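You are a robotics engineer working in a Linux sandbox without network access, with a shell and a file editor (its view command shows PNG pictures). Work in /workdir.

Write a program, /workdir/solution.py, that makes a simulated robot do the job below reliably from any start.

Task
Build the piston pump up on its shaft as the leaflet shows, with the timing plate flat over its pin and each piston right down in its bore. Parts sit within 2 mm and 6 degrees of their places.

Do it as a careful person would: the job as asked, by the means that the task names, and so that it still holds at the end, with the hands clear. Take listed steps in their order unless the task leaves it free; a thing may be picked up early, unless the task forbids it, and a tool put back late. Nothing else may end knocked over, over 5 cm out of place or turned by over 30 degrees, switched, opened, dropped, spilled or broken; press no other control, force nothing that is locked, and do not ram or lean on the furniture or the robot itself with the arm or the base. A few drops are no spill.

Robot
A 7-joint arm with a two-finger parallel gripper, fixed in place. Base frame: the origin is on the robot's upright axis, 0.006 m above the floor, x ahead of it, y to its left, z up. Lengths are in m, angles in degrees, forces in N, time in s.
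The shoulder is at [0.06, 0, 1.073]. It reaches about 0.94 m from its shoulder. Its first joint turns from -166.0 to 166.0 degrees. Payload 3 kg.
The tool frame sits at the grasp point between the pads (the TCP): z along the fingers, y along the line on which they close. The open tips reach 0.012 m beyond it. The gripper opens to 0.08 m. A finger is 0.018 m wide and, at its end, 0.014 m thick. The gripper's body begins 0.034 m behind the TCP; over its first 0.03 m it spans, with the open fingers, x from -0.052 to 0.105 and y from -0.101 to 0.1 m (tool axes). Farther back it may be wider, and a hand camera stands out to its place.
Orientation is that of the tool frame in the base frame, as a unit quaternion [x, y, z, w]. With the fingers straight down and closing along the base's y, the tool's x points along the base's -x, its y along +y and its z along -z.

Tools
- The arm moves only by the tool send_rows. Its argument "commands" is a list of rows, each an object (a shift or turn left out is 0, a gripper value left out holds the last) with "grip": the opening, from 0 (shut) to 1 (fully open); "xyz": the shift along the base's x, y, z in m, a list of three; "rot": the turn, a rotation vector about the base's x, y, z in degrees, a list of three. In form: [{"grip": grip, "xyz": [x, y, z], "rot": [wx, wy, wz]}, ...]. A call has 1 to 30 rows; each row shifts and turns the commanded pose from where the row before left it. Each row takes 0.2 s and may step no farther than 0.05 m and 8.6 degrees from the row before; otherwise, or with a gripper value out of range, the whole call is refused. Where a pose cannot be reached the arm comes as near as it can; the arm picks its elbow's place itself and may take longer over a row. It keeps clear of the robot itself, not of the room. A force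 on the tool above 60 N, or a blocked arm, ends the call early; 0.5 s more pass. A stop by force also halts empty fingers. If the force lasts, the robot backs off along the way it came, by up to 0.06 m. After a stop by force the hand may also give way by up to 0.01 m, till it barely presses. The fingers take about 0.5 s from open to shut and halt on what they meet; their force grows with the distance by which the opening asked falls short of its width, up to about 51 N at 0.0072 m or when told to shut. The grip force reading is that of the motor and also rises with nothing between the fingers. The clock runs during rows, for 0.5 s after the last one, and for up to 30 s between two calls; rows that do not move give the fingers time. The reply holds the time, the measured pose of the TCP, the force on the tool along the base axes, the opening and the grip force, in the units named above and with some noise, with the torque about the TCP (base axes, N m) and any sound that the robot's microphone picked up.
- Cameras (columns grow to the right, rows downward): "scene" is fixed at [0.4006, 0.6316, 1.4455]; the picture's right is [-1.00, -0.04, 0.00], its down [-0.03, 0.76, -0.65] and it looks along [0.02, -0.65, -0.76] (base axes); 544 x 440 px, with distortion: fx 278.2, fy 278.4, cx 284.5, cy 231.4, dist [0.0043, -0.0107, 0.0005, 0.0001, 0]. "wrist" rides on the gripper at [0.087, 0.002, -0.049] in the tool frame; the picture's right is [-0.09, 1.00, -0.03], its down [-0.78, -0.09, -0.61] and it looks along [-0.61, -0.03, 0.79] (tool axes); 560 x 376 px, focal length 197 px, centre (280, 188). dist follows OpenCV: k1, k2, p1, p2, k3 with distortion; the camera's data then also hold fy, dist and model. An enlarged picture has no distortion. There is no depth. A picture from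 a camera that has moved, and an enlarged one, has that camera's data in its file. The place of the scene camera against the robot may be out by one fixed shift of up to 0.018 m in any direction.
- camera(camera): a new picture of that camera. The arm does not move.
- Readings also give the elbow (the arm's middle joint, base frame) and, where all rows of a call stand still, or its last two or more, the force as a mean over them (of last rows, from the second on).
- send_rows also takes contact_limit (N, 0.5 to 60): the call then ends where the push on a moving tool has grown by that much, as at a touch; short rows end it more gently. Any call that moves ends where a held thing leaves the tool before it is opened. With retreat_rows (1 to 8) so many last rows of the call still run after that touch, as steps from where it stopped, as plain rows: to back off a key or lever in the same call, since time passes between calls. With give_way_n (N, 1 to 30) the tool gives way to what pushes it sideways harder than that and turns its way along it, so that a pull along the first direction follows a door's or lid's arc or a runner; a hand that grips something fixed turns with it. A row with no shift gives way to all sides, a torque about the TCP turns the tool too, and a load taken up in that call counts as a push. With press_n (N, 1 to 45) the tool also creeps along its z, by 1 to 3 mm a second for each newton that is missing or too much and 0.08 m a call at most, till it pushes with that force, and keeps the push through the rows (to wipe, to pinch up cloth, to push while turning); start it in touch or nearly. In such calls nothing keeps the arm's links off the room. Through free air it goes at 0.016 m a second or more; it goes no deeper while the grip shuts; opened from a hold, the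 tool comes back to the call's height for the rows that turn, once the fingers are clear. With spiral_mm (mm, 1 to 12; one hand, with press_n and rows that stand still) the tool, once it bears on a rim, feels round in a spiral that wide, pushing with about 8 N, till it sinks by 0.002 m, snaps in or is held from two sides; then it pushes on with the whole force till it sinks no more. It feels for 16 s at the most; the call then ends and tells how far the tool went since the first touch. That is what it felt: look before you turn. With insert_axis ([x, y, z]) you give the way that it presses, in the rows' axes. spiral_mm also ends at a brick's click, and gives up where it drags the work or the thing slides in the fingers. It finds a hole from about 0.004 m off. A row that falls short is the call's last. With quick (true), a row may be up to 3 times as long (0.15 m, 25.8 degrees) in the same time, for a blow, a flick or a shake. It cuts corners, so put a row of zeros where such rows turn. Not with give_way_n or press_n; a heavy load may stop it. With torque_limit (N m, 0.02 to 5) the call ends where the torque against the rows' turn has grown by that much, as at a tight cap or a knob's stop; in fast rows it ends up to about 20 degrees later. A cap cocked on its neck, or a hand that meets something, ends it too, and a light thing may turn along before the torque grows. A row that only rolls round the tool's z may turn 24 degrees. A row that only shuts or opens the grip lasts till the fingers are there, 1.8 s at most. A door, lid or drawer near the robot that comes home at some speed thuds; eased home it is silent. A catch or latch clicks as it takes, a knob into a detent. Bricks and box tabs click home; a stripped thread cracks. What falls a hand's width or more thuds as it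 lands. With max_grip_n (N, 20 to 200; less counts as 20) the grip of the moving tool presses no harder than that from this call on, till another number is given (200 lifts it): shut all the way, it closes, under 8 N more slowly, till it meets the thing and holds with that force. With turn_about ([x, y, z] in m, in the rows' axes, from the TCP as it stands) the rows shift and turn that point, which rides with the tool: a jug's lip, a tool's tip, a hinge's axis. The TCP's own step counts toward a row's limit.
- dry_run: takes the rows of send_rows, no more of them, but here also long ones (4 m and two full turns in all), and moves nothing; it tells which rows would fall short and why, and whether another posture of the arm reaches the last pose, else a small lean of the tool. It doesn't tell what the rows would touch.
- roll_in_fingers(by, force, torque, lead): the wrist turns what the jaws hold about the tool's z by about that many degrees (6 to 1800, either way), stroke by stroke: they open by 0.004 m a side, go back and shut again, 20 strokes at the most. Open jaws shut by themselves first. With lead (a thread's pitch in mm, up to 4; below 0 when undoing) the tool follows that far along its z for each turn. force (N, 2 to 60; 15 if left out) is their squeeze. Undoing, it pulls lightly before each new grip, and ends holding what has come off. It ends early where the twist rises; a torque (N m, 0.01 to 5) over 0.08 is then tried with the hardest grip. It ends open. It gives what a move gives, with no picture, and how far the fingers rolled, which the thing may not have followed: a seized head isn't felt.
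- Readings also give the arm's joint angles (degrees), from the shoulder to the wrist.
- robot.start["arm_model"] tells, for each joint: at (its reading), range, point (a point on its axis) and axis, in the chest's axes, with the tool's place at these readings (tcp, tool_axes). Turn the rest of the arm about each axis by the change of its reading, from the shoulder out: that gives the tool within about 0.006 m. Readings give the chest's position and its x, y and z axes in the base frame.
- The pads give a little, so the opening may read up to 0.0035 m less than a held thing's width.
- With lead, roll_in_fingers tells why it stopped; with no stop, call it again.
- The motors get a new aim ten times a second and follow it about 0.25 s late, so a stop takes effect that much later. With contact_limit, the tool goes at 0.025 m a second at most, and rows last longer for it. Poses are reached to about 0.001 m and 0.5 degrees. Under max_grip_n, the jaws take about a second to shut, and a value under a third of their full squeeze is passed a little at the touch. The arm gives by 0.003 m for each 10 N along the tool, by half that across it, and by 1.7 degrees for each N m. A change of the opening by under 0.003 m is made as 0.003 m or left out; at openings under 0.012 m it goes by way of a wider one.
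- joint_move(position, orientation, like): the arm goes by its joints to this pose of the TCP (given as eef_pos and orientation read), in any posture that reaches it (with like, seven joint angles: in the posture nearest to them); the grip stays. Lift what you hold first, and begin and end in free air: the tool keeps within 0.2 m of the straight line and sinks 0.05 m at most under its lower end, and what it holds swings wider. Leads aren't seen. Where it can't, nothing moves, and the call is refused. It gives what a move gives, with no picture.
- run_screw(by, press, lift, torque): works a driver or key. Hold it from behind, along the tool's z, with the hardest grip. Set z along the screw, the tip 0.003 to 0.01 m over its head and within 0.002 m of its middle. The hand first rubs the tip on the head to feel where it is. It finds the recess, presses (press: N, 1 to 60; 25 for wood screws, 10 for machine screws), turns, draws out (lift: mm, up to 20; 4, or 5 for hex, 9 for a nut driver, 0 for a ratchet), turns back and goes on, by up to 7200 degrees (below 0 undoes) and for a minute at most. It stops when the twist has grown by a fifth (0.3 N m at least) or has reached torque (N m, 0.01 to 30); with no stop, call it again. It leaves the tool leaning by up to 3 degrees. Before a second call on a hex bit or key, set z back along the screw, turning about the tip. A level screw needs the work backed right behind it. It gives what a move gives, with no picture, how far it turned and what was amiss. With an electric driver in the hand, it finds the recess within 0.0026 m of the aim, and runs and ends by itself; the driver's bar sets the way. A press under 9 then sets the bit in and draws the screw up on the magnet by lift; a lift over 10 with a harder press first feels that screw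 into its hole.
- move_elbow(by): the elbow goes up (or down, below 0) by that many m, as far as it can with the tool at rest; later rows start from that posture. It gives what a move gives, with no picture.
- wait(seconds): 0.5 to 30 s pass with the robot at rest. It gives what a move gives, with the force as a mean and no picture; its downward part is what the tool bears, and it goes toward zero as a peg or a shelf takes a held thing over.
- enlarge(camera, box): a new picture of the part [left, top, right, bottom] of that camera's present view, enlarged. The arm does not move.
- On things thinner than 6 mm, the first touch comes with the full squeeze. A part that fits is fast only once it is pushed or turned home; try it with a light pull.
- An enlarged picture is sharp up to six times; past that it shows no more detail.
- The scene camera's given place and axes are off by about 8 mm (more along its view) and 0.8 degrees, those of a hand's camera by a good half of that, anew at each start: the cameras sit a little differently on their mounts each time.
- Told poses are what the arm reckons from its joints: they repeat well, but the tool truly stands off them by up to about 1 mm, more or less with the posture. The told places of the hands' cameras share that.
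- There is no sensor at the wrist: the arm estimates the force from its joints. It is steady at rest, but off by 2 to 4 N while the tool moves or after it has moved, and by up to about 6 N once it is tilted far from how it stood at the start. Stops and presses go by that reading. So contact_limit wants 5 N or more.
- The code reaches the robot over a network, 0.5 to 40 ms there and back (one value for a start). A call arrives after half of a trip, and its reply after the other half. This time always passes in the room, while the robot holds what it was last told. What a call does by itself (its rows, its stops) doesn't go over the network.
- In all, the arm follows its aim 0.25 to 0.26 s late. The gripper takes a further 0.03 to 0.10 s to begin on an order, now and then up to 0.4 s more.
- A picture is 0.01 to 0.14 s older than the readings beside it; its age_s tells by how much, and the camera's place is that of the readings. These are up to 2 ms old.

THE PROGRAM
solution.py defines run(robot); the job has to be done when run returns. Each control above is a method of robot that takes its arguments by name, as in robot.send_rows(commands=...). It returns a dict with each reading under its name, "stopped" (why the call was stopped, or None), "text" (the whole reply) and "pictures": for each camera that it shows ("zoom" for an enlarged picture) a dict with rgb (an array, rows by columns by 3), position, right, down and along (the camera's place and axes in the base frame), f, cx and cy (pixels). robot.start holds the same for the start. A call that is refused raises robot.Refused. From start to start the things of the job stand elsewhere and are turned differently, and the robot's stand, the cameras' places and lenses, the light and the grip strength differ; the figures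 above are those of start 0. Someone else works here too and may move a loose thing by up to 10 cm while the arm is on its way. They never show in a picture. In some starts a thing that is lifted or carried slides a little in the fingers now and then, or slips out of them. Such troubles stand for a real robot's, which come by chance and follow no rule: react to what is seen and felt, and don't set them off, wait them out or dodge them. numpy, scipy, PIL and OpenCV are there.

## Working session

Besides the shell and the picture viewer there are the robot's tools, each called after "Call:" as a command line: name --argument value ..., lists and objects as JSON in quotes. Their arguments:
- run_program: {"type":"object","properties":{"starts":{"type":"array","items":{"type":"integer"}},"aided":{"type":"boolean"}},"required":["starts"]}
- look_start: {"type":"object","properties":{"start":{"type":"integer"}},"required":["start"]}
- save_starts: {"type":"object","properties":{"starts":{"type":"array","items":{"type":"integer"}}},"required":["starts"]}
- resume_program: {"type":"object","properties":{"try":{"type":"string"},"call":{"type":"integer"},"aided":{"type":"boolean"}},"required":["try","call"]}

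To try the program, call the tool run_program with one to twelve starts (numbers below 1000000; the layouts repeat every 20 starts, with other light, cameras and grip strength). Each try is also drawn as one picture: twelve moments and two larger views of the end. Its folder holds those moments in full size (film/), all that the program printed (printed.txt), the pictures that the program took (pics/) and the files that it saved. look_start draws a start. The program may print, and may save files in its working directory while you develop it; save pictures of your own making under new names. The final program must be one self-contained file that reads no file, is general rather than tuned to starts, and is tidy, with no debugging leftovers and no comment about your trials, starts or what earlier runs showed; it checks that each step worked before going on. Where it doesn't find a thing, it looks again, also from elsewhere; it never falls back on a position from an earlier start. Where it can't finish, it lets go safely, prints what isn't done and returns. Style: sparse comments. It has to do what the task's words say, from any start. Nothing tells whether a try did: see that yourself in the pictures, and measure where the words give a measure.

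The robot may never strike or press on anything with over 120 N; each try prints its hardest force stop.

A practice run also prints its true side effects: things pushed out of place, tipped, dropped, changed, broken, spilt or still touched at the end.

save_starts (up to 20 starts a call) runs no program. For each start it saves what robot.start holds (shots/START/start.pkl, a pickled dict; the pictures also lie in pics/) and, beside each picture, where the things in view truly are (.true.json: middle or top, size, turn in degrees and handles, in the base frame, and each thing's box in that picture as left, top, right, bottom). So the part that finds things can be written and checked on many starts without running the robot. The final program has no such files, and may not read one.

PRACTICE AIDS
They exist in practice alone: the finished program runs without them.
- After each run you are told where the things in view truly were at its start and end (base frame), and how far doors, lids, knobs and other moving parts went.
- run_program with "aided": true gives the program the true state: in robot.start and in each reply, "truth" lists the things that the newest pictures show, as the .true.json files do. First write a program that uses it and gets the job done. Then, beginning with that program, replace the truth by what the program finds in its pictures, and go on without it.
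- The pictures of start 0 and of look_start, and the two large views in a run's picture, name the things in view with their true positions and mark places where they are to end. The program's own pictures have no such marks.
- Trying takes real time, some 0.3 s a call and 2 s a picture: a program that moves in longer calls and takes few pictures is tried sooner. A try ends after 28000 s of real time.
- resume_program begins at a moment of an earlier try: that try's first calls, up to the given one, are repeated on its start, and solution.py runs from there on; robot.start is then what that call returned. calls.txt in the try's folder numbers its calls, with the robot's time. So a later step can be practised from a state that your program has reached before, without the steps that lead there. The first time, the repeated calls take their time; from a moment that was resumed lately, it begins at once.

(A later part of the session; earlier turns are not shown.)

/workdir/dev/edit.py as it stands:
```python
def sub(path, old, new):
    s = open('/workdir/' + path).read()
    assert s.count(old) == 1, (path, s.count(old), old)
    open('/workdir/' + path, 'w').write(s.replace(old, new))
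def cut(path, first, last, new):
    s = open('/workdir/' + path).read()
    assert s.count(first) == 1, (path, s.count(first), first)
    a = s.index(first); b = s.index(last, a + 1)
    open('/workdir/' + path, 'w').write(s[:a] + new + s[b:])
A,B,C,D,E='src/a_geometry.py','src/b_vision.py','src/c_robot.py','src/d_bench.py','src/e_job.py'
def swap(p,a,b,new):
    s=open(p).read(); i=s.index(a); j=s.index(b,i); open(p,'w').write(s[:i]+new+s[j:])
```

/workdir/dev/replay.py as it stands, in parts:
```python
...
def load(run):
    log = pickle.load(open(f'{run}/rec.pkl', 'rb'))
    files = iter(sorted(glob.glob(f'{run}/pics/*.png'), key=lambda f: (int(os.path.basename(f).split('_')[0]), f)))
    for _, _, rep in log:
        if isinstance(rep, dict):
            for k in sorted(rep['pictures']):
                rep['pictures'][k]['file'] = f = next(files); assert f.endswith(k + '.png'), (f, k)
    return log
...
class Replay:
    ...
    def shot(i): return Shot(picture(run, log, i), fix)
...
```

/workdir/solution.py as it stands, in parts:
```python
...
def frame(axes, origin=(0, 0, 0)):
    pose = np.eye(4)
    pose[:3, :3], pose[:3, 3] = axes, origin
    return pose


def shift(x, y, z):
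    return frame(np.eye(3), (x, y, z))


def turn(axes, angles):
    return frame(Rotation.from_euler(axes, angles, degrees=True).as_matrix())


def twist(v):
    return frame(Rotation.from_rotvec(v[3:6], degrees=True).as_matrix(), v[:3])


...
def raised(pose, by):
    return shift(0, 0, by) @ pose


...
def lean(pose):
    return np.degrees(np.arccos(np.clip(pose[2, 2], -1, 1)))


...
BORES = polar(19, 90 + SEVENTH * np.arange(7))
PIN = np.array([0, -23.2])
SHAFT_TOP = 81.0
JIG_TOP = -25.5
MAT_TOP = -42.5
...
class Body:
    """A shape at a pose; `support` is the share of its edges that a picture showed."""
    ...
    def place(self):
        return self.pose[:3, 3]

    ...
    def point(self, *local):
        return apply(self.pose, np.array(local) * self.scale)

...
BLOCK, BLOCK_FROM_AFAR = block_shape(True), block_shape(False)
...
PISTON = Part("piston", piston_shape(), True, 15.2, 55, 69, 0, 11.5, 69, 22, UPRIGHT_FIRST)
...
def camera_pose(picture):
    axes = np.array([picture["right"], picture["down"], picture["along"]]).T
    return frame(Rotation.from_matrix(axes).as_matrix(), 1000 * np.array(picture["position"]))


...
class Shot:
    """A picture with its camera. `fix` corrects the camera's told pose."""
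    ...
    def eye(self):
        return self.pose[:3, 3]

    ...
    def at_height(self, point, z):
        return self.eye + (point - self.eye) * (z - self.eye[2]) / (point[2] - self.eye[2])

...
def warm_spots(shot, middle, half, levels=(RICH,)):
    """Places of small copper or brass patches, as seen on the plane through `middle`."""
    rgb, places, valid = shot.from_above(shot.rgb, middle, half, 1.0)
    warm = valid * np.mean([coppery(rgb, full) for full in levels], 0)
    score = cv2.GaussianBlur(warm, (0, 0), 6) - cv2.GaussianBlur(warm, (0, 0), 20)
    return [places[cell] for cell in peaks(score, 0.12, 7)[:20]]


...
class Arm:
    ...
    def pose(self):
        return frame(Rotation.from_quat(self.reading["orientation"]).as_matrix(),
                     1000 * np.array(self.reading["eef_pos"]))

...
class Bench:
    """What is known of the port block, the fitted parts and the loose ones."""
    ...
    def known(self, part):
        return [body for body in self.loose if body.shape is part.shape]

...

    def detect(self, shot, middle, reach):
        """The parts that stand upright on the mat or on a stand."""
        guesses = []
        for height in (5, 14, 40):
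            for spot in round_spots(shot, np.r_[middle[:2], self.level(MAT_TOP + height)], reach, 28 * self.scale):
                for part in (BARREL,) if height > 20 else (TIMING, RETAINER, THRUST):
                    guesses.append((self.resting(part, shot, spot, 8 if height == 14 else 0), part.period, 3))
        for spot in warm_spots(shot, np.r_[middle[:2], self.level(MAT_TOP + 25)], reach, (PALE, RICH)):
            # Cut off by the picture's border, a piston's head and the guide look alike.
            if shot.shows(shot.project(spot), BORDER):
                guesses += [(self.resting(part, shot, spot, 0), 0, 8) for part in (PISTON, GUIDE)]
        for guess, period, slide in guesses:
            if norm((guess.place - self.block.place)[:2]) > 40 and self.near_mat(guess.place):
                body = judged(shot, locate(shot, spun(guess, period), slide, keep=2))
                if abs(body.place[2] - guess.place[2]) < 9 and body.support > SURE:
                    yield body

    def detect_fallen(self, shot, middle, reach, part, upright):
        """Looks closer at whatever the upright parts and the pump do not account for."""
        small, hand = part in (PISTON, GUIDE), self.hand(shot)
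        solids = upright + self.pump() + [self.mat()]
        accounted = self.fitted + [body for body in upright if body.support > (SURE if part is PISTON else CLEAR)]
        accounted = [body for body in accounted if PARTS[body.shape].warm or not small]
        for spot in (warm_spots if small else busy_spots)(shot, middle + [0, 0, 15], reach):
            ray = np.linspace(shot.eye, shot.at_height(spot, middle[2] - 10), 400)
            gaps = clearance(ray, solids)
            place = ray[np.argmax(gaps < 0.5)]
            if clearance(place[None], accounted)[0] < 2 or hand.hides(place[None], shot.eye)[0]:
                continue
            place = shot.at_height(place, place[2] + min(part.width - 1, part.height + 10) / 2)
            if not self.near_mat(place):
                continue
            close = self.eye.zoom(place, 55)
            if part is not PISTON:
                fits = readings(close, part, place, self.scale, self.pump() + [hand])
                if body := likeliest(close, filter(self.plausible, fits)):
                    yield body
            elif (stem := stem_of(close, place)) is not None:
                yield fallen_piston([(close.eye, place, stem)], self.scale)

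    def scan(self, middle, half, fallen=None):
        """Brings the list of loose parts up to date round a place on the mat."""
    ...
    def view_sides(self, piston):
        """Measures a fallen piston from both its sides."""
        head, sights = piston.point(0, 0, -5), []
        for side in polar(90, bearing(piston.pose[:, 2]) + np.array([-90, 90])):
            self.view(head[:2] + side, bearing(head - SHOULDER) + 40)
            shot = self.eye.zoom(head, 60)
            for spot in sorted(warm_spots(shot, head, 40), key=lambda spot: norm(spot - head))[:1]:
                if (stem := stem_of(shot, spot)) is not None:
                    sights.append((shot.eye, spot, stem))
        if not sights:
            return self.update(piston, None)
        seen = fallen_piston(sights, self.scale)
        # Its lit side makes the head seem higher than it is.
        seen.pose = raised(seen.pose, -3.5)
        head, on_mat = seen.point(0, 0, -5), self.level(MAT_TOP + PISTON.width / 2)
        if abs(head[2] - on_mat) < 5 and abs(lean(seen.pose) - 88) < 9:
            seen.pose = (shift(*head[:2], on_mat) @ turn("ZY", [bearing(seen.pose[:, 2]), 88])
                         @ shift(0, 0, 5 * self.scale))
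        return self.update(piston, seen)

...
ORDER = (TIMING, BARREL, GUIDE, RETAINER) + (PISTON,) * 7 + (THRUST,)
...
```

```bash
cd /workdir && cat > dev/cap2.py <<'E'
exec(open('/workdir/dev/replay.py').read())
run='/workdir/runs/041_start97/pics/'
fix=twist(np.array([-0.3,-1.14,-4.09,-0.04,-0.06,-0.19]))
def pic(n):
    d=json.load(open(f'{run}{n}_zoom.json')); d['rgb']=cv2.imread(f'{run}{n}_zoom.png')[:,:,::-1].copy(); return d
log=pickle.load(open('/workdir/runs/040_start97/rec.pkl','rb'))
tool=frame(Rotation.from_quat(log[0][2]['orientation']).as_matrix(),1000*np.array(log[0][2]['eef_pos']))
mount=inv(tool)@camera_pose(log[1][2]['pictures']['wrist'])
class A_: opening=80
class Ey:
    def zoom(s,*a): s.n=s.q.pop(0); return Shot(pic(s.n),fix)
    def tool_pose(s,shot): return shot.told@inv(mount)
k=0.9653
b=Bench(A_(),Ey()); b.block=Body(BLOCK,shift(548.6,430.9,780.25)@turn('z',-31.06),k); b.view=lambda *a,**kw: None
b.fitted=[Body(p.shape,raised(b.block.pose,p.top*k),k,.7) for p in ORDER[:4]]+[Body(PISTON.shape,b.block.pose@shift(*at*k,69*k),k,.7) for at in BORES]
for q in ([416,417,418],[387,388,389]):
    b.eye.q=q; b.scan(np.array([640,264,746.]),(110,110),PISTON); print([(p.place.round(),round(lean(p.pose))) for p in b.known(PISTON)])
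b.eye.q=[391,393]; print(b.view_sides(max(b.known(PISTON),key=lambda p:p.place[0])).place)
E
echo before; python3 dev/cap2.py
python3 - <<'E'
exec(open('dev/edit.py').read())
sub(A,'SHAFT_TOP = 81.0\n','RED_CAP = (-12.5, -45, -11)\nSHAFT_TOP = 81.0\n')
sub(D,'''    def detect(self, shot, middle, reach):
''','''    def copper_spots(self, shot, middle, reach):
        """The warm spots but for the block's red cap, which looks like copper in some light."""
        cap = self.block.point(*RED_CAP)
        return [spot for spot in warm_spots(shot, middle, reach) if norm(shot.at_height(spot, cap[2]) - cap) > 7]

    def detect(self, shot, middle, reach):
''')
sub(D,'(warm_spots if small else busy_spots)','(self.copper_spots if small else busy_spots)')
sub(D,'sorted(warm_spots(shot, head, 40),','sorted(self.copper_spots(shot, head, 40),')
E
echo after; python3 dev/cap2.py
cp -r src dev/src_042; cat src/*.py > solution.py
cat > dev/lint.py <<'E'
import ast,re,collections
s=open('/workdir/solution.py').read(); t=ast.parse(s)
names=collections.Counter(re.findall(r'[A-Za-z_]\w*',s))
defs=[n.name for n in ast.walk(t) if isinstance(n,(ast.FunctionDef,ast.ClassDef))]+[n.id for n in ast.walk(t) if isinstance(n,ast.Name) and isinstance(n.ctx,ast.Store)]+[a.asname or a.name for n in ast.walk(t) if isinstance(n,(ast.Import,ast.ImportFrom)) for a in n.names]
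print('unused',sorted({d for d in defs if names[d]==1}))
print('long',[i+1 for i,l in enumerate(s.split('\n')) if len(l)>120], len(s.split('\n')))
print('leftovers',re.findall(r'open\(|pickle|truth|imwrite|imread|sleep|development',s))
E
python3 dev/lint.py
```

```text
before
[(array([513., 400., 767.]), 90), (array([637., 266., 746.]), 90)]
[(array([517., 387., 780.]), 90), (array([637., 266., 746.]), 90), (array([513., 400., 767.]), 90)]
[637.98 266.27 746.73]
after
[(array([637., 266., 746.]), 90)]
[(array([637., 266., 746.]), 90)]
[637.98 266.27 746.73]
unused []
long [] 1689
leftovers []
```

Call:
run_program --starts '[112,113,114,115,116,117,118,119,120,121,122,123]' --aided false

```text
start 112: the program ran to its end; ended at 663 s after 514 calls; force stops 0; side effects: none; picture: runs/042_start112/film.png
truly, at the start (base frame, m): timing plate middle [0.403, 0.487, 0.762], turned -2.0 degrees; piston barrel middle [0.55, 0.125, 0.771], turned 94.0 degrees; retainer guide middle [0.391, 0.271, 0.758], turned 93.0 degrees; retainer plate middle [0.33, 0.553, 0.761], turned -31.0 degrees; thrust plate middle [0.733, 0.114, 0.763], turned -42.0 degrees; slipper piston middle [0.619, 0.301, 0.778], turned -42.0 degrees; slipper piston middle [0.653, 0.271, 0.778], turned -42.0 degrees; slipper piston middle [0.738, 0.246, 0.778], turned -80.0 degrees; slipper piston middle [0.754, 0.185, 0.778], turned 80.0 degrees; slipper piston middle [0.575, 0.196, 0.778], turned -29.0 degrees; slipper piston middle [0.608, 0.166, 0.778], turned 131.0 degrees; slipper piston middle [0.654, 0.087, 0.778], turned -124.0 degrees; piston pump board middle [0.481, 0.339, 0.757], turned -42.0 degrees; port block middle [0.538, 0.403, 0.812], turned -42.0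 degrees
truly, at the end (base frame, m): timing plate middle [0.539, 0.404, 0.795], turned -42.0 degrees; piston barrel middle [0.539, 0.404, 0.818], turned 113.0 degrees; retainer plate middle [0.539, 0.404, 0.847], turned -42.0 degrees; thrust plate middle [0.538, 0.404, 0.864], turned -7.0 degrees; slipper piston middle [0.55, 0.389, 0.833], turned 20.0 degrees; slipper piston middle [0.534, 0.386, 0.833], turned 141.0 degrees; port block middle [0.539, 0.404, 0.812], turned -42.0 degrees; piston pump board middle [0.481, 0.339, 0.757], turned -42.0 degrees; leaflet middle [0.649, 0.638, 0.876], turned -58.0 degrees

start 113: the program ran to its end; ended at 665 s after 508 calls; force stops 0; side effects: none; picture: runs/042_start113/film.png
truly, at the start (base frame, m): timing plate middle [0.543, 0.442, 0.763], turned -13.0 degrees; piston barrel middle [0.41, 0.351, 0.772], turned 139.0 degrees; retainer guide middle [0.551, 0.239, 0.759], turned -90.0 degrees; retainer plate middle [0.485, 0.52, 0.762], turned -42.0 degrees; thrust plate middle [0.791, 0.015, 0.764], turned -53.0 degrees; slipper piston middle [0.717, 0.219, 0.779], turned -53.0 degrees; slipper piston middle [0.743, 0.183, 0.779], turned -53.0 degrees; slipper piston middle [0.739, 0.137, 0.779], turned 44.0 degrees; slipper piston middle [0.746, 0.106, 0.779], turned 112.0 degrees; slipper piston middle [0.581, 0.102, 0.779], turned 151.0 degrees; slipper piston middle [0.648, 0.086, 0.779], turned 55.0 degrees; slipper piston middle [0.7, -0.024, 0.779], turned -15.0 degrees; piston pump board middle [0.59, 0.283, 0.758], turned -53.0 degrees; port block middle [0.658, 0.334, 0.812], turned -53.0 degrees
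truly, at the end (base frame, m): timing plate middle [0.66, 0.334, 0.796], turned -53.0 degrees; piston barrel middle [0.66, 0.335, 0.818], turned 101.0 degrees; retainer plate middle [0.66, 0.335, 0.847], turned -53.0 degrees; thrust plate middle [0.659, 0.335, 0.864], turned -29.0 degrees; slipper piston middle [0.667, 0.318, 0.833], turned -30.0 degrees; slipper piston middle [0.651, 0.318, 0.833], turned 67.0 degrees; port block middle [0.659, 0.334, 0.812], turned -53.0 degrees; piston pump board middle [0.59, 0.283, 0.758], turned -53.0 degrees; leaflet middle [0.831, 0.454, 0.877], turned -56.0 degrees

start 114: the program ran to its end; ended at 631 s after 475 calls; force stops 0; side effects: none; picture: runs/042_start114/film.png
truly, at the start (base frame, m): timing plate middle [0.515, 0.369, 0.758], turned -15.0 degrees; piston barrel middle [0.345, 0.444, 0.767], turned 13.0 degrees; retainer guide middle [0.473, 0.212, 0.755], turned 47.0 degrees; retainer plate middle [0.461, 0.446, 0.757], turned -44.0 degrees; thrust plate middle [0.734, -0.06, 0.759], turned 31.0 degrees; slipper piston middle [0.674, 0.15, 0.774], turned -55.0 degrees; slipper piston middle [0.699, 0.114, 0.774], turned -55.0 degrees; slipper piston middle [0.723, 0.079, 0.774], turned -55.0 degrees; slipper piston middle [0.772, 0.02, 0.774], turned -60.0 degrees; slipper piston middle [0.583, 0.036, 0.774], turned -171.0 degrees; slipper piston middle [0.635, 0.027, 0.774], turned 113.0 degrees; slipper piston middle [0.66, -0.009, 0.774], turned 128.0 degrees
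truly, at the end (base frame, m): timing plate middle [0.623, 0.262, 0.79], turned -55.0 degrees; piston barrel middle [0.622, 0.262, 0.812], turned -4.0 degrees; retainer plate middle [0.622, 0.262, 0.84], turned -56.0 degrees; thrust plate middle [0.622, 0.262, 0.855], turned 66.0 degrees; slipper piston middle [0.614, 0.247, 0.826], turned -87.0 degrees; slipper piston middle [0.629, 0.246, 0.826], turned -1.0 degrees; slipper piston middle [0.605, 0.26, 0.826], turned -149.0 degrees; port block middle [0.622, 0.262, 0.806], turned -55.0 degrees; piston pump board middle [0.554, 0.215, 0.754], turned -55.0 degrees; leaflet middle [0.889, 0.354, 0.873], turned -54.0 degrees

start 115: the program ran to its end; ended at 608 s after 448 calls; force stops 0; side effects: none; picture: runs/042_start115/film.png
truly, at the start (base frame, m): timing plate middle [0.404, 0.407, 0.752], turned 3.0 degrees; piston barrel middle [0.372, 0.287, 0.761], turned 37.0 degrees; retainer guide middle [0.382, 0.191, 0.748], turned 144.0 degrees; retainer plate middle [0.325, 0.466, 0.751], turned -26.0 degrees; thrust plate middle [0.755, 0.054, 0.753], turned 159.0 degrees; slipper piston middle [0.637, 0.238, 0.768], turned -37.0 degrees; slipper piston middle [0.674, 0.21, 0.768], turned -37.0 degrees; slipper piston middle [0.64, 0.162, 0.768], turned -110.0 degrees; slipper piston middle [0.777, 0.122, 0.768], turned 179.0 degrees; slipper piston middle [0.602, 0.128, 0.768], turned 176.0 degrees; slipper piston middle [0.632, 0.079, 0.768], turned -77.0 degrees; slipper piston middle [0.679, 0.127, 0.768], turned 52.0 degrees
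truly, at the end (base frame, m): timing plate middle [0.548, 0.335, 0.785], turned -37.0 degrees; piston barrel middle [0.548, 0.335, 0.808], turned 14.0 degrees; retainer plate middle [0.549, 0.335, 0.838], turned -37.0 degrees; thrust plate middle [0.549, 0.334, 0.854], turned -174.0 degrees; slipper piston middle [0.561, 0.32, 0.823], turned 30.0 degrees; slipper piston middle [0.545, 0.316, 0.823], turned -121.0 degrees; slipper piston middle [0.532, 0.326, 0.823], turned 27.0 degrees; port block middle [0.548, 0.334, 0.802], turned -37.0 degrees; piston pump board middle [0.495, 0.265, 0.747], turned -37.0 degrees; leaflet middle [0.623, 0.521, 0.866], turned -35.0 degrees

start 116: the program ran to its end; ended at 713 s after 577 calls; force stops 0; side effects: none; picture: runs/042_start116/film.png
truly, at the start (base frame, m): timing plate middle [0.59, 0.392, 0.759], turned -9.0 degrees; piston barrel middle [0.506, 0.206, 0.768], turned 111.0 degrees; retainer guide middle [0.433, 0.367, 0.756], turned 175.0 degrees; retainer plate middle [0.527, 0.464, 0.759], turned -38.0 degrees; thrust plate middle [0.863, -0.011, 0.76], turned -49.0 degrees; slipper piston middle [0.776, 0.184, 0.775], turned -49.0 degrees; slipper piston middle [0.805, 0.151, 0.775], turned -49.0 degrees; slipper piston middle [0.834, 0.118, 0.775], turned -49.0 degrees; slipper piston middle [0.844, 0.063, 0.775], turned -55.0 degrees; slipper piston middle [0.684, 0.044, 0.775], turned -154.0 degrees; slipper piston middle [0.708, 0.058, 0.775], turned 13.0 degrees; slipper piston middle [0.761, -0.057, 0.775], turned 60.0 degrees; piston pump board middle [0.647, 0.238, 0.755], turned -49.0 degrees
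truly, at the end (base frame, m): timing plate middle [0.712, 0.294, 0.792], turned -49.0 degrees; piston barrel middle [0.712, 0.295, 0.814], turned 105.0 degrees; retainer plate middle [0.712, 0.295, 0.843], turned -48.0 degrees; thrust plate middle [0.712, 0.295, 0.859], turned -137.0 degrees; slipper piston middle [0.721, 0.279, 0.829], turned -70.0 degrees; slipper piston middle [0.705, 0.278, 0.829], turned -113.0 degrees; port block middle [0.712, 0.294, 0.808], turned -49.0 degrees; piston pump board middle [0.647, 0.239, 0.755], turned -49.0 degrees; leaflet middle [0.847, 0.541, 0.874], turned -67.0 degrees

start 117: the program ran to its end; ended at 642 s after 470 calls; force stops 0; side effects: none; picture: runs/042_start117/film.png
truly, at the start (base frame, m): timing plate middle [0.403, 0.486, 0.751], turned 9.0 degrees; piston barrel middle [0.166, 0.395, 0.76], turned -172.0 degrees; retainer guide middle [0.514, 0.281, 0.747], turned -45.0 degrees; retainer plate middle [0.321, 0.536, 0.75], turned -20.0 degrees; thrust plate middle [0.789, 0.184, 0.752], turned -31.0 degrees; slipper piston middle [0.645, 0.345, 0.767], turned -31.0 degrees; slipper piston middle [0.649, 0.29, 0.767], turned -114.0 degrees; slipper piston middle [0.762, 0.318, 0.767], turned -67.0 degrees; slipper piston middle [0.721, 0.26, 0.767], turned -82.0 degrees; slipper piston middle [0.594, 0.241, 0.767], turned -128.0 degrees; slipper piston middle [0.64, 0.196, 0.767], turned 172.0 degrees; slipper piston middle [0.697, 0.118, 0.767], turned -108.0 degrees; piston pump board middle [0.505, 0.357, 0.746], turned -31.0 degrees
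truly, at the end (base frame, m): timing plate middle [0.55, 0.43, 0.784], turned -31.0 degrees; piston barrel middle [0.55, 0.43, 0.806], turned 174.0 degrees; retainer plate middle [0.55, 0.43, 0.835], turned -32.0 degrees; thrust plate middle [0.55, 0.43, 0.851], turned -11.0 degrees; slipper piston middle [0.535, 0.42, 0.821], turned -175.0 degrees; slipper piston middle [0.563, 0.417, 0.821], turned -16.0 degrees; slipper piston middle [0.548, 0.412, 0.821], turned -119.0 degrees; port block middle [0.55, 0.43, 0.8], turned -31.0 degrees; piston pump board middle [0.505, 0.357, 0.746], turned -31.0 degrees; leaflet middle [0.596, 0.696, 0.866], turned -38.0 degrees

start 118: the program ran to its end; ended at 712 s after 576 calls; force stops 0; side effects: none; picture: runs/042_start118/film.png
truly, at the start (base frame, m): timing plate middle [0.489, 0.386, 0.761], turned -9.0 degrees; piston barrel middle [0.301, 0.458, 0.77], turned 164.0 degrees; retainer guide middle [0.328, 0.287, 0.758], turned -42.0 degrees; retainer plate middle [0.426, 0.458, 0.76], turned -38.0 degrees; thrust plate middle [0.769, -0.003, 0.762], turned -25.0 degrees; slipper piston middle [0.676, 0.179, 0.777], turned -49.0 degrees; slipper piston middle [0.705, 0.146, 0.777], turned -49.0 degrees; slipper piston middle [0.734, 0.113, 0.777], turned -49.0 degrees; slipper piston middle [0.769, 0.105, 0.777], turned -63.0 degrees; slipper piston middle [0.598, 0.074, 0.777], turned 10.0 degrees; slipper piston middle [0.633, 0.034, 0.777], turned 79.0 degrees; slipper piston middle [0.653, -0.04, 0.777], turned -34.0 degrees
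truly, at the end (base frame, m): timing plate middle [0.612, 0.29, 0.794], turned -49.0 degrees; piston barrel middle [0.612, 0.289, 0.816], turned 105.0 degrees; retainer plate middle [0.613, 0.29, 0.845], turned -49.0 degrees; thrust plate middle [0.612, 0.29, 0.861], turned 4.0 degrees; slipper piston middle [0.595, 0.285, 0.831], turned -121.0 degrees; slipper piston middle [0.621, 0.273, 0.831], turned 60.0 degrees; slipper piston middle [0.605, 0.273, 0.831], turned 98.0 degrees; port block middle [0.612, 0.289, 0.81], turned -49.0 degrees; piston pump board middle [0.548, 0.233, 0.757], turned -49.0 degrees; leaflet middle [0.878, 0.383, 0.876], turned -45.0 degrees

start 119: the program ran to its end; ended at 778 s after 698 calls; force stops 0; side effects: none; picture: runs/042_start119/film.png
truly, at the start (base frame, m): timing plate middle [0.398, 0.512, 0.763], turned -3.0 degrees; piston barrel middle [0.304, 0.454, 0.772], turned 92.0 degrees; retainer guide middle [0.32, 0.322, 0.759], turned 160.0 degrees; retainer plate middle [0.326, 0.579, 0.762], turned -32.0 degrees; thrust plate middle [0.723, 0.129, 0.764], turned -43.0 degrees; slipper piston middle [0.612, 0.32, 0.779], turned -43.0 degrees; slipper piston middle [0.645, 0.289, 0.779], turned -43.0 degrees; slipper piston middle [0.678, 0.258, 0.779], turned -43.0 degrees; slipper piston middle [0.669, 0.226, 0.779], turned 165.0 degrees; slipper piston middle [0.565, 0.215, 0.779], turned 90.0 degrees; slipper piston middle [0.599, 0.184, 0.779], turned 20.0 degrees; slipper piston middle [0.642, 0.077, 0.779], turned 156.0 degrees; piston pump board middle [0.473, 0.361, 0.758], turned -43.0 degrees
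truly, at the end (base frame, m): timing plate middle [0.535, 0.427, 0.796], turned -44.0 degrees; piston barrel middle [0.535, 0.426, 0.819], turned 58.0 degrees; retainer plate middle [0.535, 0.426, 0.849], turned -45.0 degrees; thrust plate middle [0.535, 0.427, 0.865], turned -9.0 degrees; slipper piston middle [0.518, 0.42, 0.834], turned -113.0 degrees; slipper piston middle [0.545, 0.411, 0.834], turned -136.0 degrees; slipper piston middle [0.529, 0.409, 0.834], turned 177.0 degrees; port block middle [0.535, 0.426, 0.813], turned -43.0 degrees; piston pump board middle [0.474, 0.362, 0.758], turned -43.0 degrees; leaflet middle [0.682, 0.59, 0.877], turned -32.0 degrees

start 120: the program ran to its end; ended at 612 s after 432 calls; force stops 0; side effects: none; picture: runs/042_start120/film.png
truly, at the start (base frame, m): timing plate middle [0.578, 0.42, 0.753], turned -10.0 degrees; piston barrel middle [0.396, 0.44, 0.761], turned -86.0 degrees; retainer guide middle [0.352, 0.391, 0.749], turned 32.0 degrees; retainer plate middle [0.516, 0.495, 0.752], turned -39.0 degrees; thrust plate middle [0.843, 0.007, 0.753], turned -50.0 degrees; slipper piston middle [0.717, 0.171, 0.768], turned -141.0 degrees; slipper piston middle [0.788, 0.172, 0.768], turned -50.0 degrees; slipper piston middle [0.792, 0.136, 0.768], turned -75.0 degrees; slipper piston middle [0.837, 0.071, 0.768], turned 6.0 degrees; slipper piston middle [0.682, 0.123, 0.768], turned -31.0 degrees; slipper piston middle [0.73, 0.077, 0.768], turned -59.0 degrees; slipper piston middle [0.787, 0.055, 0.768], turned -122.0 degrees
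truly, at the end (base frame, m): timing plate middle [0.697, 0.318, 0.785], turned -50.0 degrees; piston barrel middle [0.697, 0.319, 0.808], turned -102.0 degrees; retainer plate middle [0.697, 0.319, 0.836], turned -51.0 degrees; thrust plate middle [0.697, 0.318, 0.853], turned -114.0 degrees; slipper piston middle [0.706, 0.302, 0.822], turned 2.0 degrees; slipper piston middle [0.683, 0.33, 0.822], turned -6.0 degrees; slipper piston middle [0.697, 0.337, 0.822], turned 8.0 degrees; slipper piston middle [0.69, 0.302, 0.822], turned -45.0 degrees; port block middle [0.697, 0.319, 0.801], turned -50.0 degrees; piston pump board middle [0.631, 0.264, 0.748], turned -50.0 degrees; leaflet middle [0.894, 0.517, 0.867], turned -67.0 degrees

start 121: the program ran to its end; ended at 722 s after 560 calls; force stops 0; side effects: none; picture: runs/042_start121/film.png
truly, at the start (base frame, m): timing plate middle [0.544, 0.38, 0.764], turned -16.0 degrees; piston barrel middle [0.555, 0.119, 0.773], turned -39.0 degrees; retainer guide middle [0.474, 0.336, 0.761], turned -55.0 degrees; retainer plate middle [0.489, 0.46, 0.763], turned -45.0 degrees; thrust plate middle [0.77, -0.056, 0.765], turned -56.0 degrees; slipper piston middle [0.705, 0.15, 0.78], turned -56.0 degrees; slipper piston middle [0.663, 0.085, 0.78], turned -31.0 degrees; slipper piston middle [0.755, 0.077, 0.78], turned -56.0 degrees; slipper piston middle [0.782, -0.002, 0.78], turned 35.0 degrees; slipper piston middle [0.615, 0.075, 0.78], turned 56.0 degrees; slipper piston middle [0.684, 0.038, 0.78], turned 81.0 degrees; slipper piston middle [0.638, -0.056, 0.78], turned -158.0 degrees; piston pump board middle [0.582, 0.22, 0.76], turned -56.0 degrees
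truly, at the end (base frame, m): timing plate middle [0.654, 0.269, 0.797], turned -56.0 degrees; piston barrel middle [0.654, 0.269, 0.82], turned -56.0 degrees; retainer plate middle [0.654, 0.269, 0.849], turned -57.0 degrees; thrust plate middle [0.654, 0.269, 0.865], turned -22.0 degrees; slipper piston middle [0.645, 0.253, 0.834], turned -65.0 degrees; slipper piston middle [0.661, 0.251, 0.834], turned 4.0 degrees; port block middle [0.654, 0.268, 0.813], turned -56.0 degrees; piston pump board middle [0.583, 0.22, 0.76], turned -56.0 degrees; leaflet middle [0.795, 0.474, 0.879], turned -47.0 degrees
the retainer guide is no longer where it was

start 122: the program ran to its end; ended at 647 s after 479 calls; force stops 0; side effects: none; picture: runs/042_start122/film.png
truly, at the start (base frame, m): timing plate middle [0.377, 0.541, 0.75], turned 1.0 degrees; piston barrel middle [0.443, 0.388, 0.759], turned -25.0 degrees; retainer guide middle [0.275, 0.436, 0.746], turned -79.0 degrees; retainer plate middle [0.299, 0.603, 0.749], turned -28.0 degrees; thrust plate middle [0.734, 0.194, 0.751], turned -10.0 degrees; slipper piston middle [0.606, 0.364, 0.766], turned -39.0 degrees; slipper piston middle [0.641, 0.335, 0.766], turned -39.0 degrees; slipper piston middle [0.714, 0.343, 0.766], turned -159.0 degrees; slipper piston middle [0.666, 0.245, 0.766], turned -44.0 degrees; slipper piston middle [0.567, 0.255, 0.766], turned 169.0 degrees; slipper piston middle [0.582, 0.209, 0.766], turned 178.0 degrees; slipper piston middle [0.636, 0.17, 0.766], turned 85.0 degrees
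truly, at the end (base frame, m): timing plate middle [0.519, 0.464, 0.784], turned -38.0 degrees; piston barrel middle [0.519, 0.464, 0.807], turned -37.0 degrees; retainer plate middle [0.519, 0.464, 0.837], turned -36.0 degrees; thrust plate middle [0.518, 0.464, 0.853], turned 16.0 degrees; slipper piston middle [0.531, 0.449, 0.822], turned 16.0 degrees; slipper piston middle [0.502, 0.455, 0.822], turned 143.0 degrees; slipper piston middle [0.515, 0.445, 0.822], turned 171.0 degrees; port block middle [0.519, 0.464, 0.8], turned -39.0 degrees; piston pump board middle [0.464, 0.395, 0.745], turned -39.0 degrees; leaflet middle [0.699, 0.667, 0.864], turned -26.0 degrees
stopped in row 1: the held thing left the tool; the commanded pose is now the measured one

start 123: the program ran to its end; ended at 666 s after 494 calls; force stops 0; side effects: none; picture: runs/042_start123/film.png
truly, at the start (base frame, m): timing plate middle [0.432, 0.375, 0.761], turned 3.0 degrees; piston barrel middle [0.487, 0.169, 0.77], turned 29.0 degrees; retainer guide middle [0.422, 0.122, 0.757], turned 65.0 degrees; retainer plate middle [0.353, 0.435, 0.76], turned -26.0 degrees; thrust plate middle [0.795, 0.034, 0.762], turned -2.0 degrees; slipper piston middle [0.665, 0.204, 0.777], turned -37.0 degrees; slipper piston middle [0.701, 0.176, 0.777], turned -37.0 degrees; slipper piston middle [0.737, 0.149, 0.777], turned -37.0 degrees; slipper piston middle [0.696, 0.096, 0.777], turned 53.0 degrees; slipper piston middle [0.629, 0.094, 0.777], turned -93.0 degrees; slipper piston middle [0.657, 0.039, 0.777], turned 108.0 degrees; slipper piston middle [0.689, 0.006, 0.777], turned 144.0 degrees
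truly, at the end (base frame, m): timing plate middle [0.577, 0.301, 0.795], turned -38.0 degrees; piston barrel middle [0.576, 0.302, 0.818], turned 14.0 degrees; retainer plate middle [0.577, 0.302, 0.847], turned -38.0 degrees; thrust plate middle [0.576, 0.302, 0.864], turned 25.0 degrees; slipper piston middle [0.589, 0.287, 0.833], turned -9.0 degrees; slipper piston middle [0.56, 0.293, 0.833], turned -62.0 degrees; slipper piston middle [0.572, 0.32, 0.833], turned 101.0 degrees; slipper piston middle [0.572, 0.283, 0.833], turned -67.0 degrees; port block middle [0.576, 0.301, 0.811], turned -37.0 degrees; piston pump board middle [0.523, 0.232, 0.756], turned -37.0 degrees; leaflet middle [0.645, 0.519, 0.875], turned -39.0 degrees
stopped in row 14: the held thing left the tool; the commanded pose is now the measured one
```

```bash
cd /workdir && python3 - <<'E'
import cv2,glob,os,numpy as np
def key(f): return int(os.path.basename(f).split('_')[0])
def zooms(s): return sorted(glob.glob(f'runs/042_start{s}/pics/*zoom.png'),key=key)
ims=[]
for s in range(112,124):
    fs=zooms(s); ks=[key(f) for f in fs]
    i=max(i for i in range(len(fs)-6) if ks[i+1]-ks[i]>=10 and ks[i]-ks[i-1]>=9)
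    im=cv2.resize(cv2.imread(fs[i])[::-1,::-1],(392,263),interpolation=cv2.INTER_AREA); cv2.putText(im,f'{s} #{ks[i]}',(3,14),0,.5,(0,255,255),1); ims.append(im)
cv2.imwrite('dev/final2_before.png',np.vstack([np.hstack(ims[i:i+4]) for i in range(0,12,4)]))
ims=[]
for s,sl in ((121,slice(28,43)),(122,slice(17,None)),(123,slice(17,None))):
    for f in zooms(s)[sl]:
        im=cv2.resize(cv2.imread(f)[::-1,::-1],(112,75),interpolation=cv2.INTER_AREA); cv2.putText(im,f'{s}/{key(f)}',(1,9),0,.3,(0,255,255),1); ims.append(im)
    while len(ims)%15: ims.append(0*ims[0])
cv2.imwrite('dev/final2_slips.png',np.vstack([np.hstack(ims[i:i+15]) for i in range(0,len(ims),15)]))
E
cat runs/042_start*/printed.txt | sort | uniq -c; cmp solution.py runs/042_start112/solution.py && echo same; python3 dev/lint.py
```

```text
      1 stopped in row 14: the held thing left the tool; the commanded pose is now the measured one
      1 stopped in row 1: the held thing left the tool; the commanded pose is now the measured one
      1 the retainer guide is no longer where it was
same
unused []
long [] 1689
leftovers []
```

View /workdir/dev/final2_before.png

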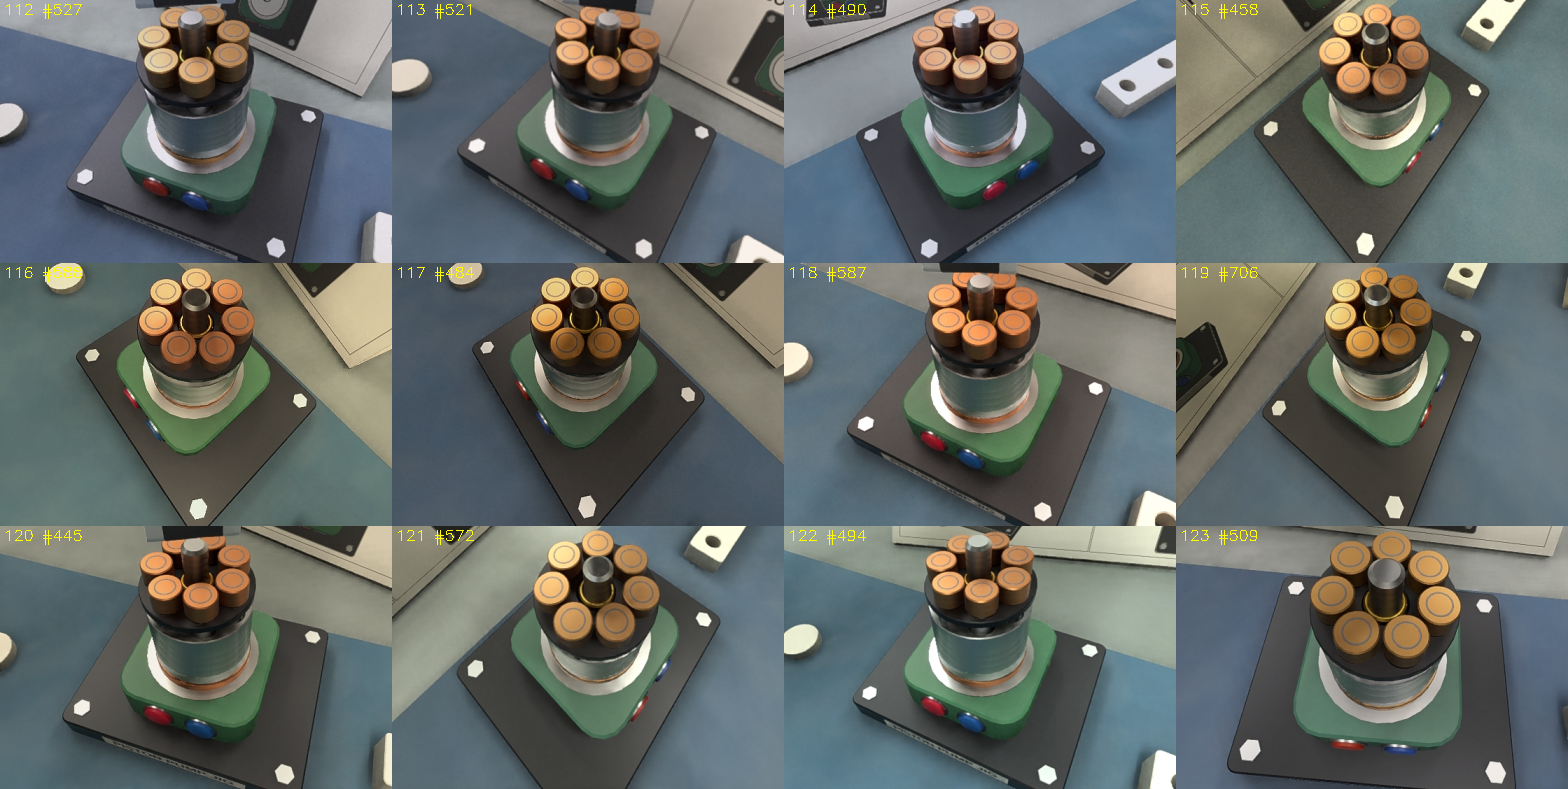

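View /workdir/dev/final2_slips.png

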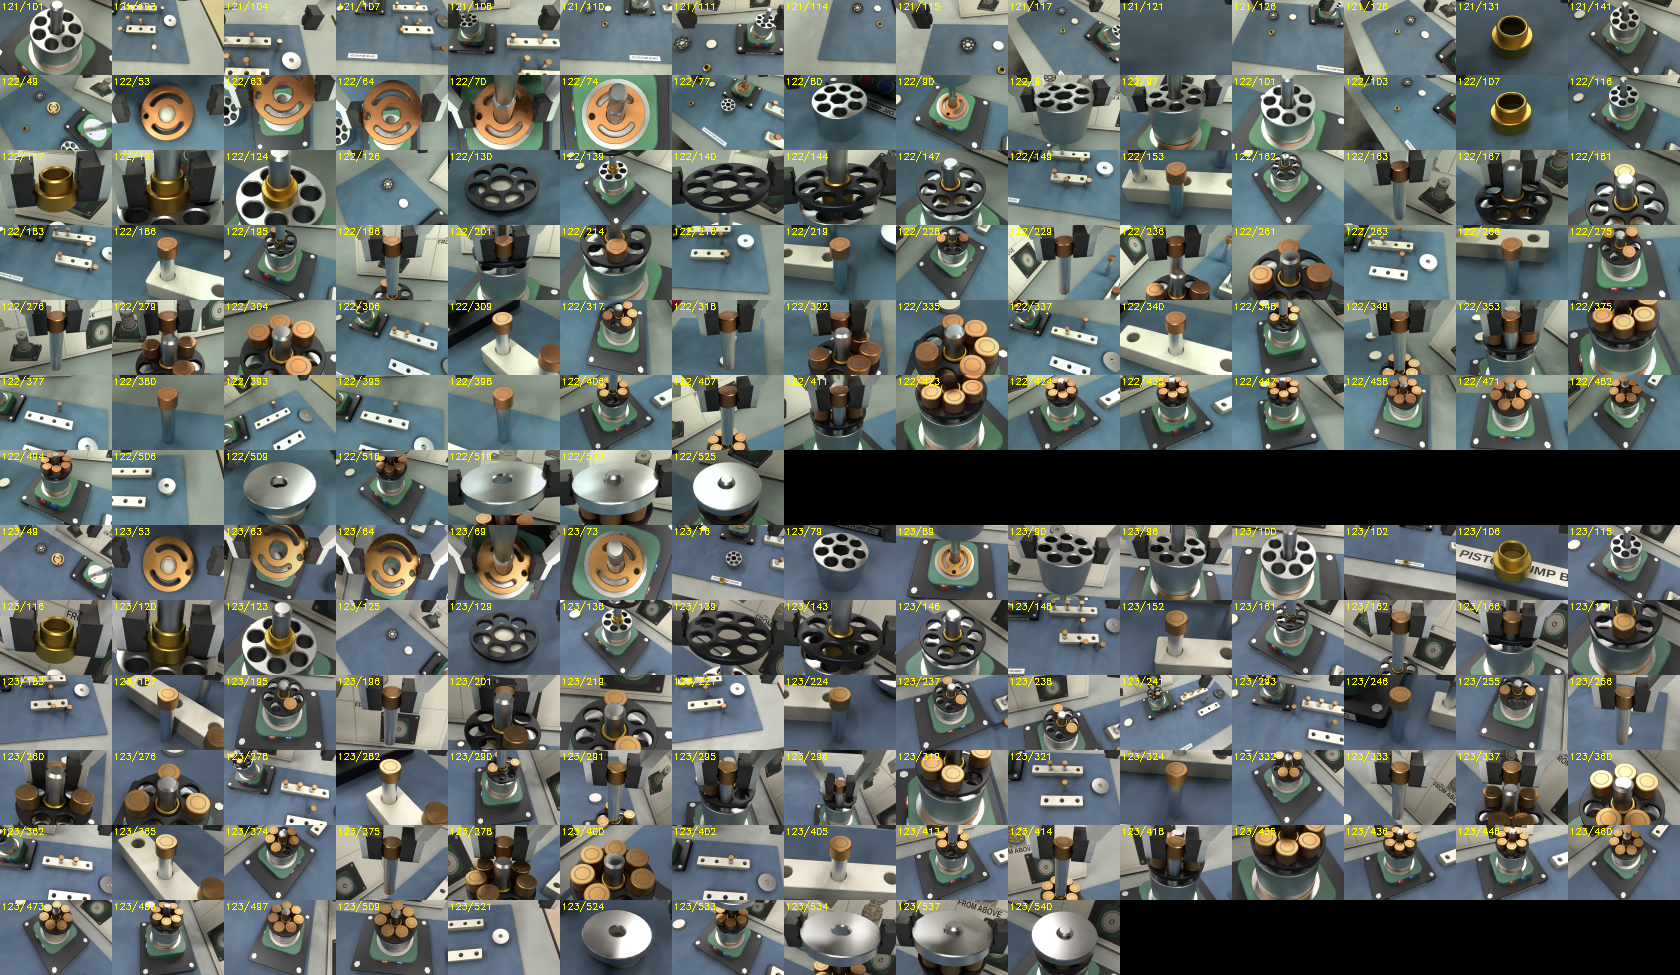

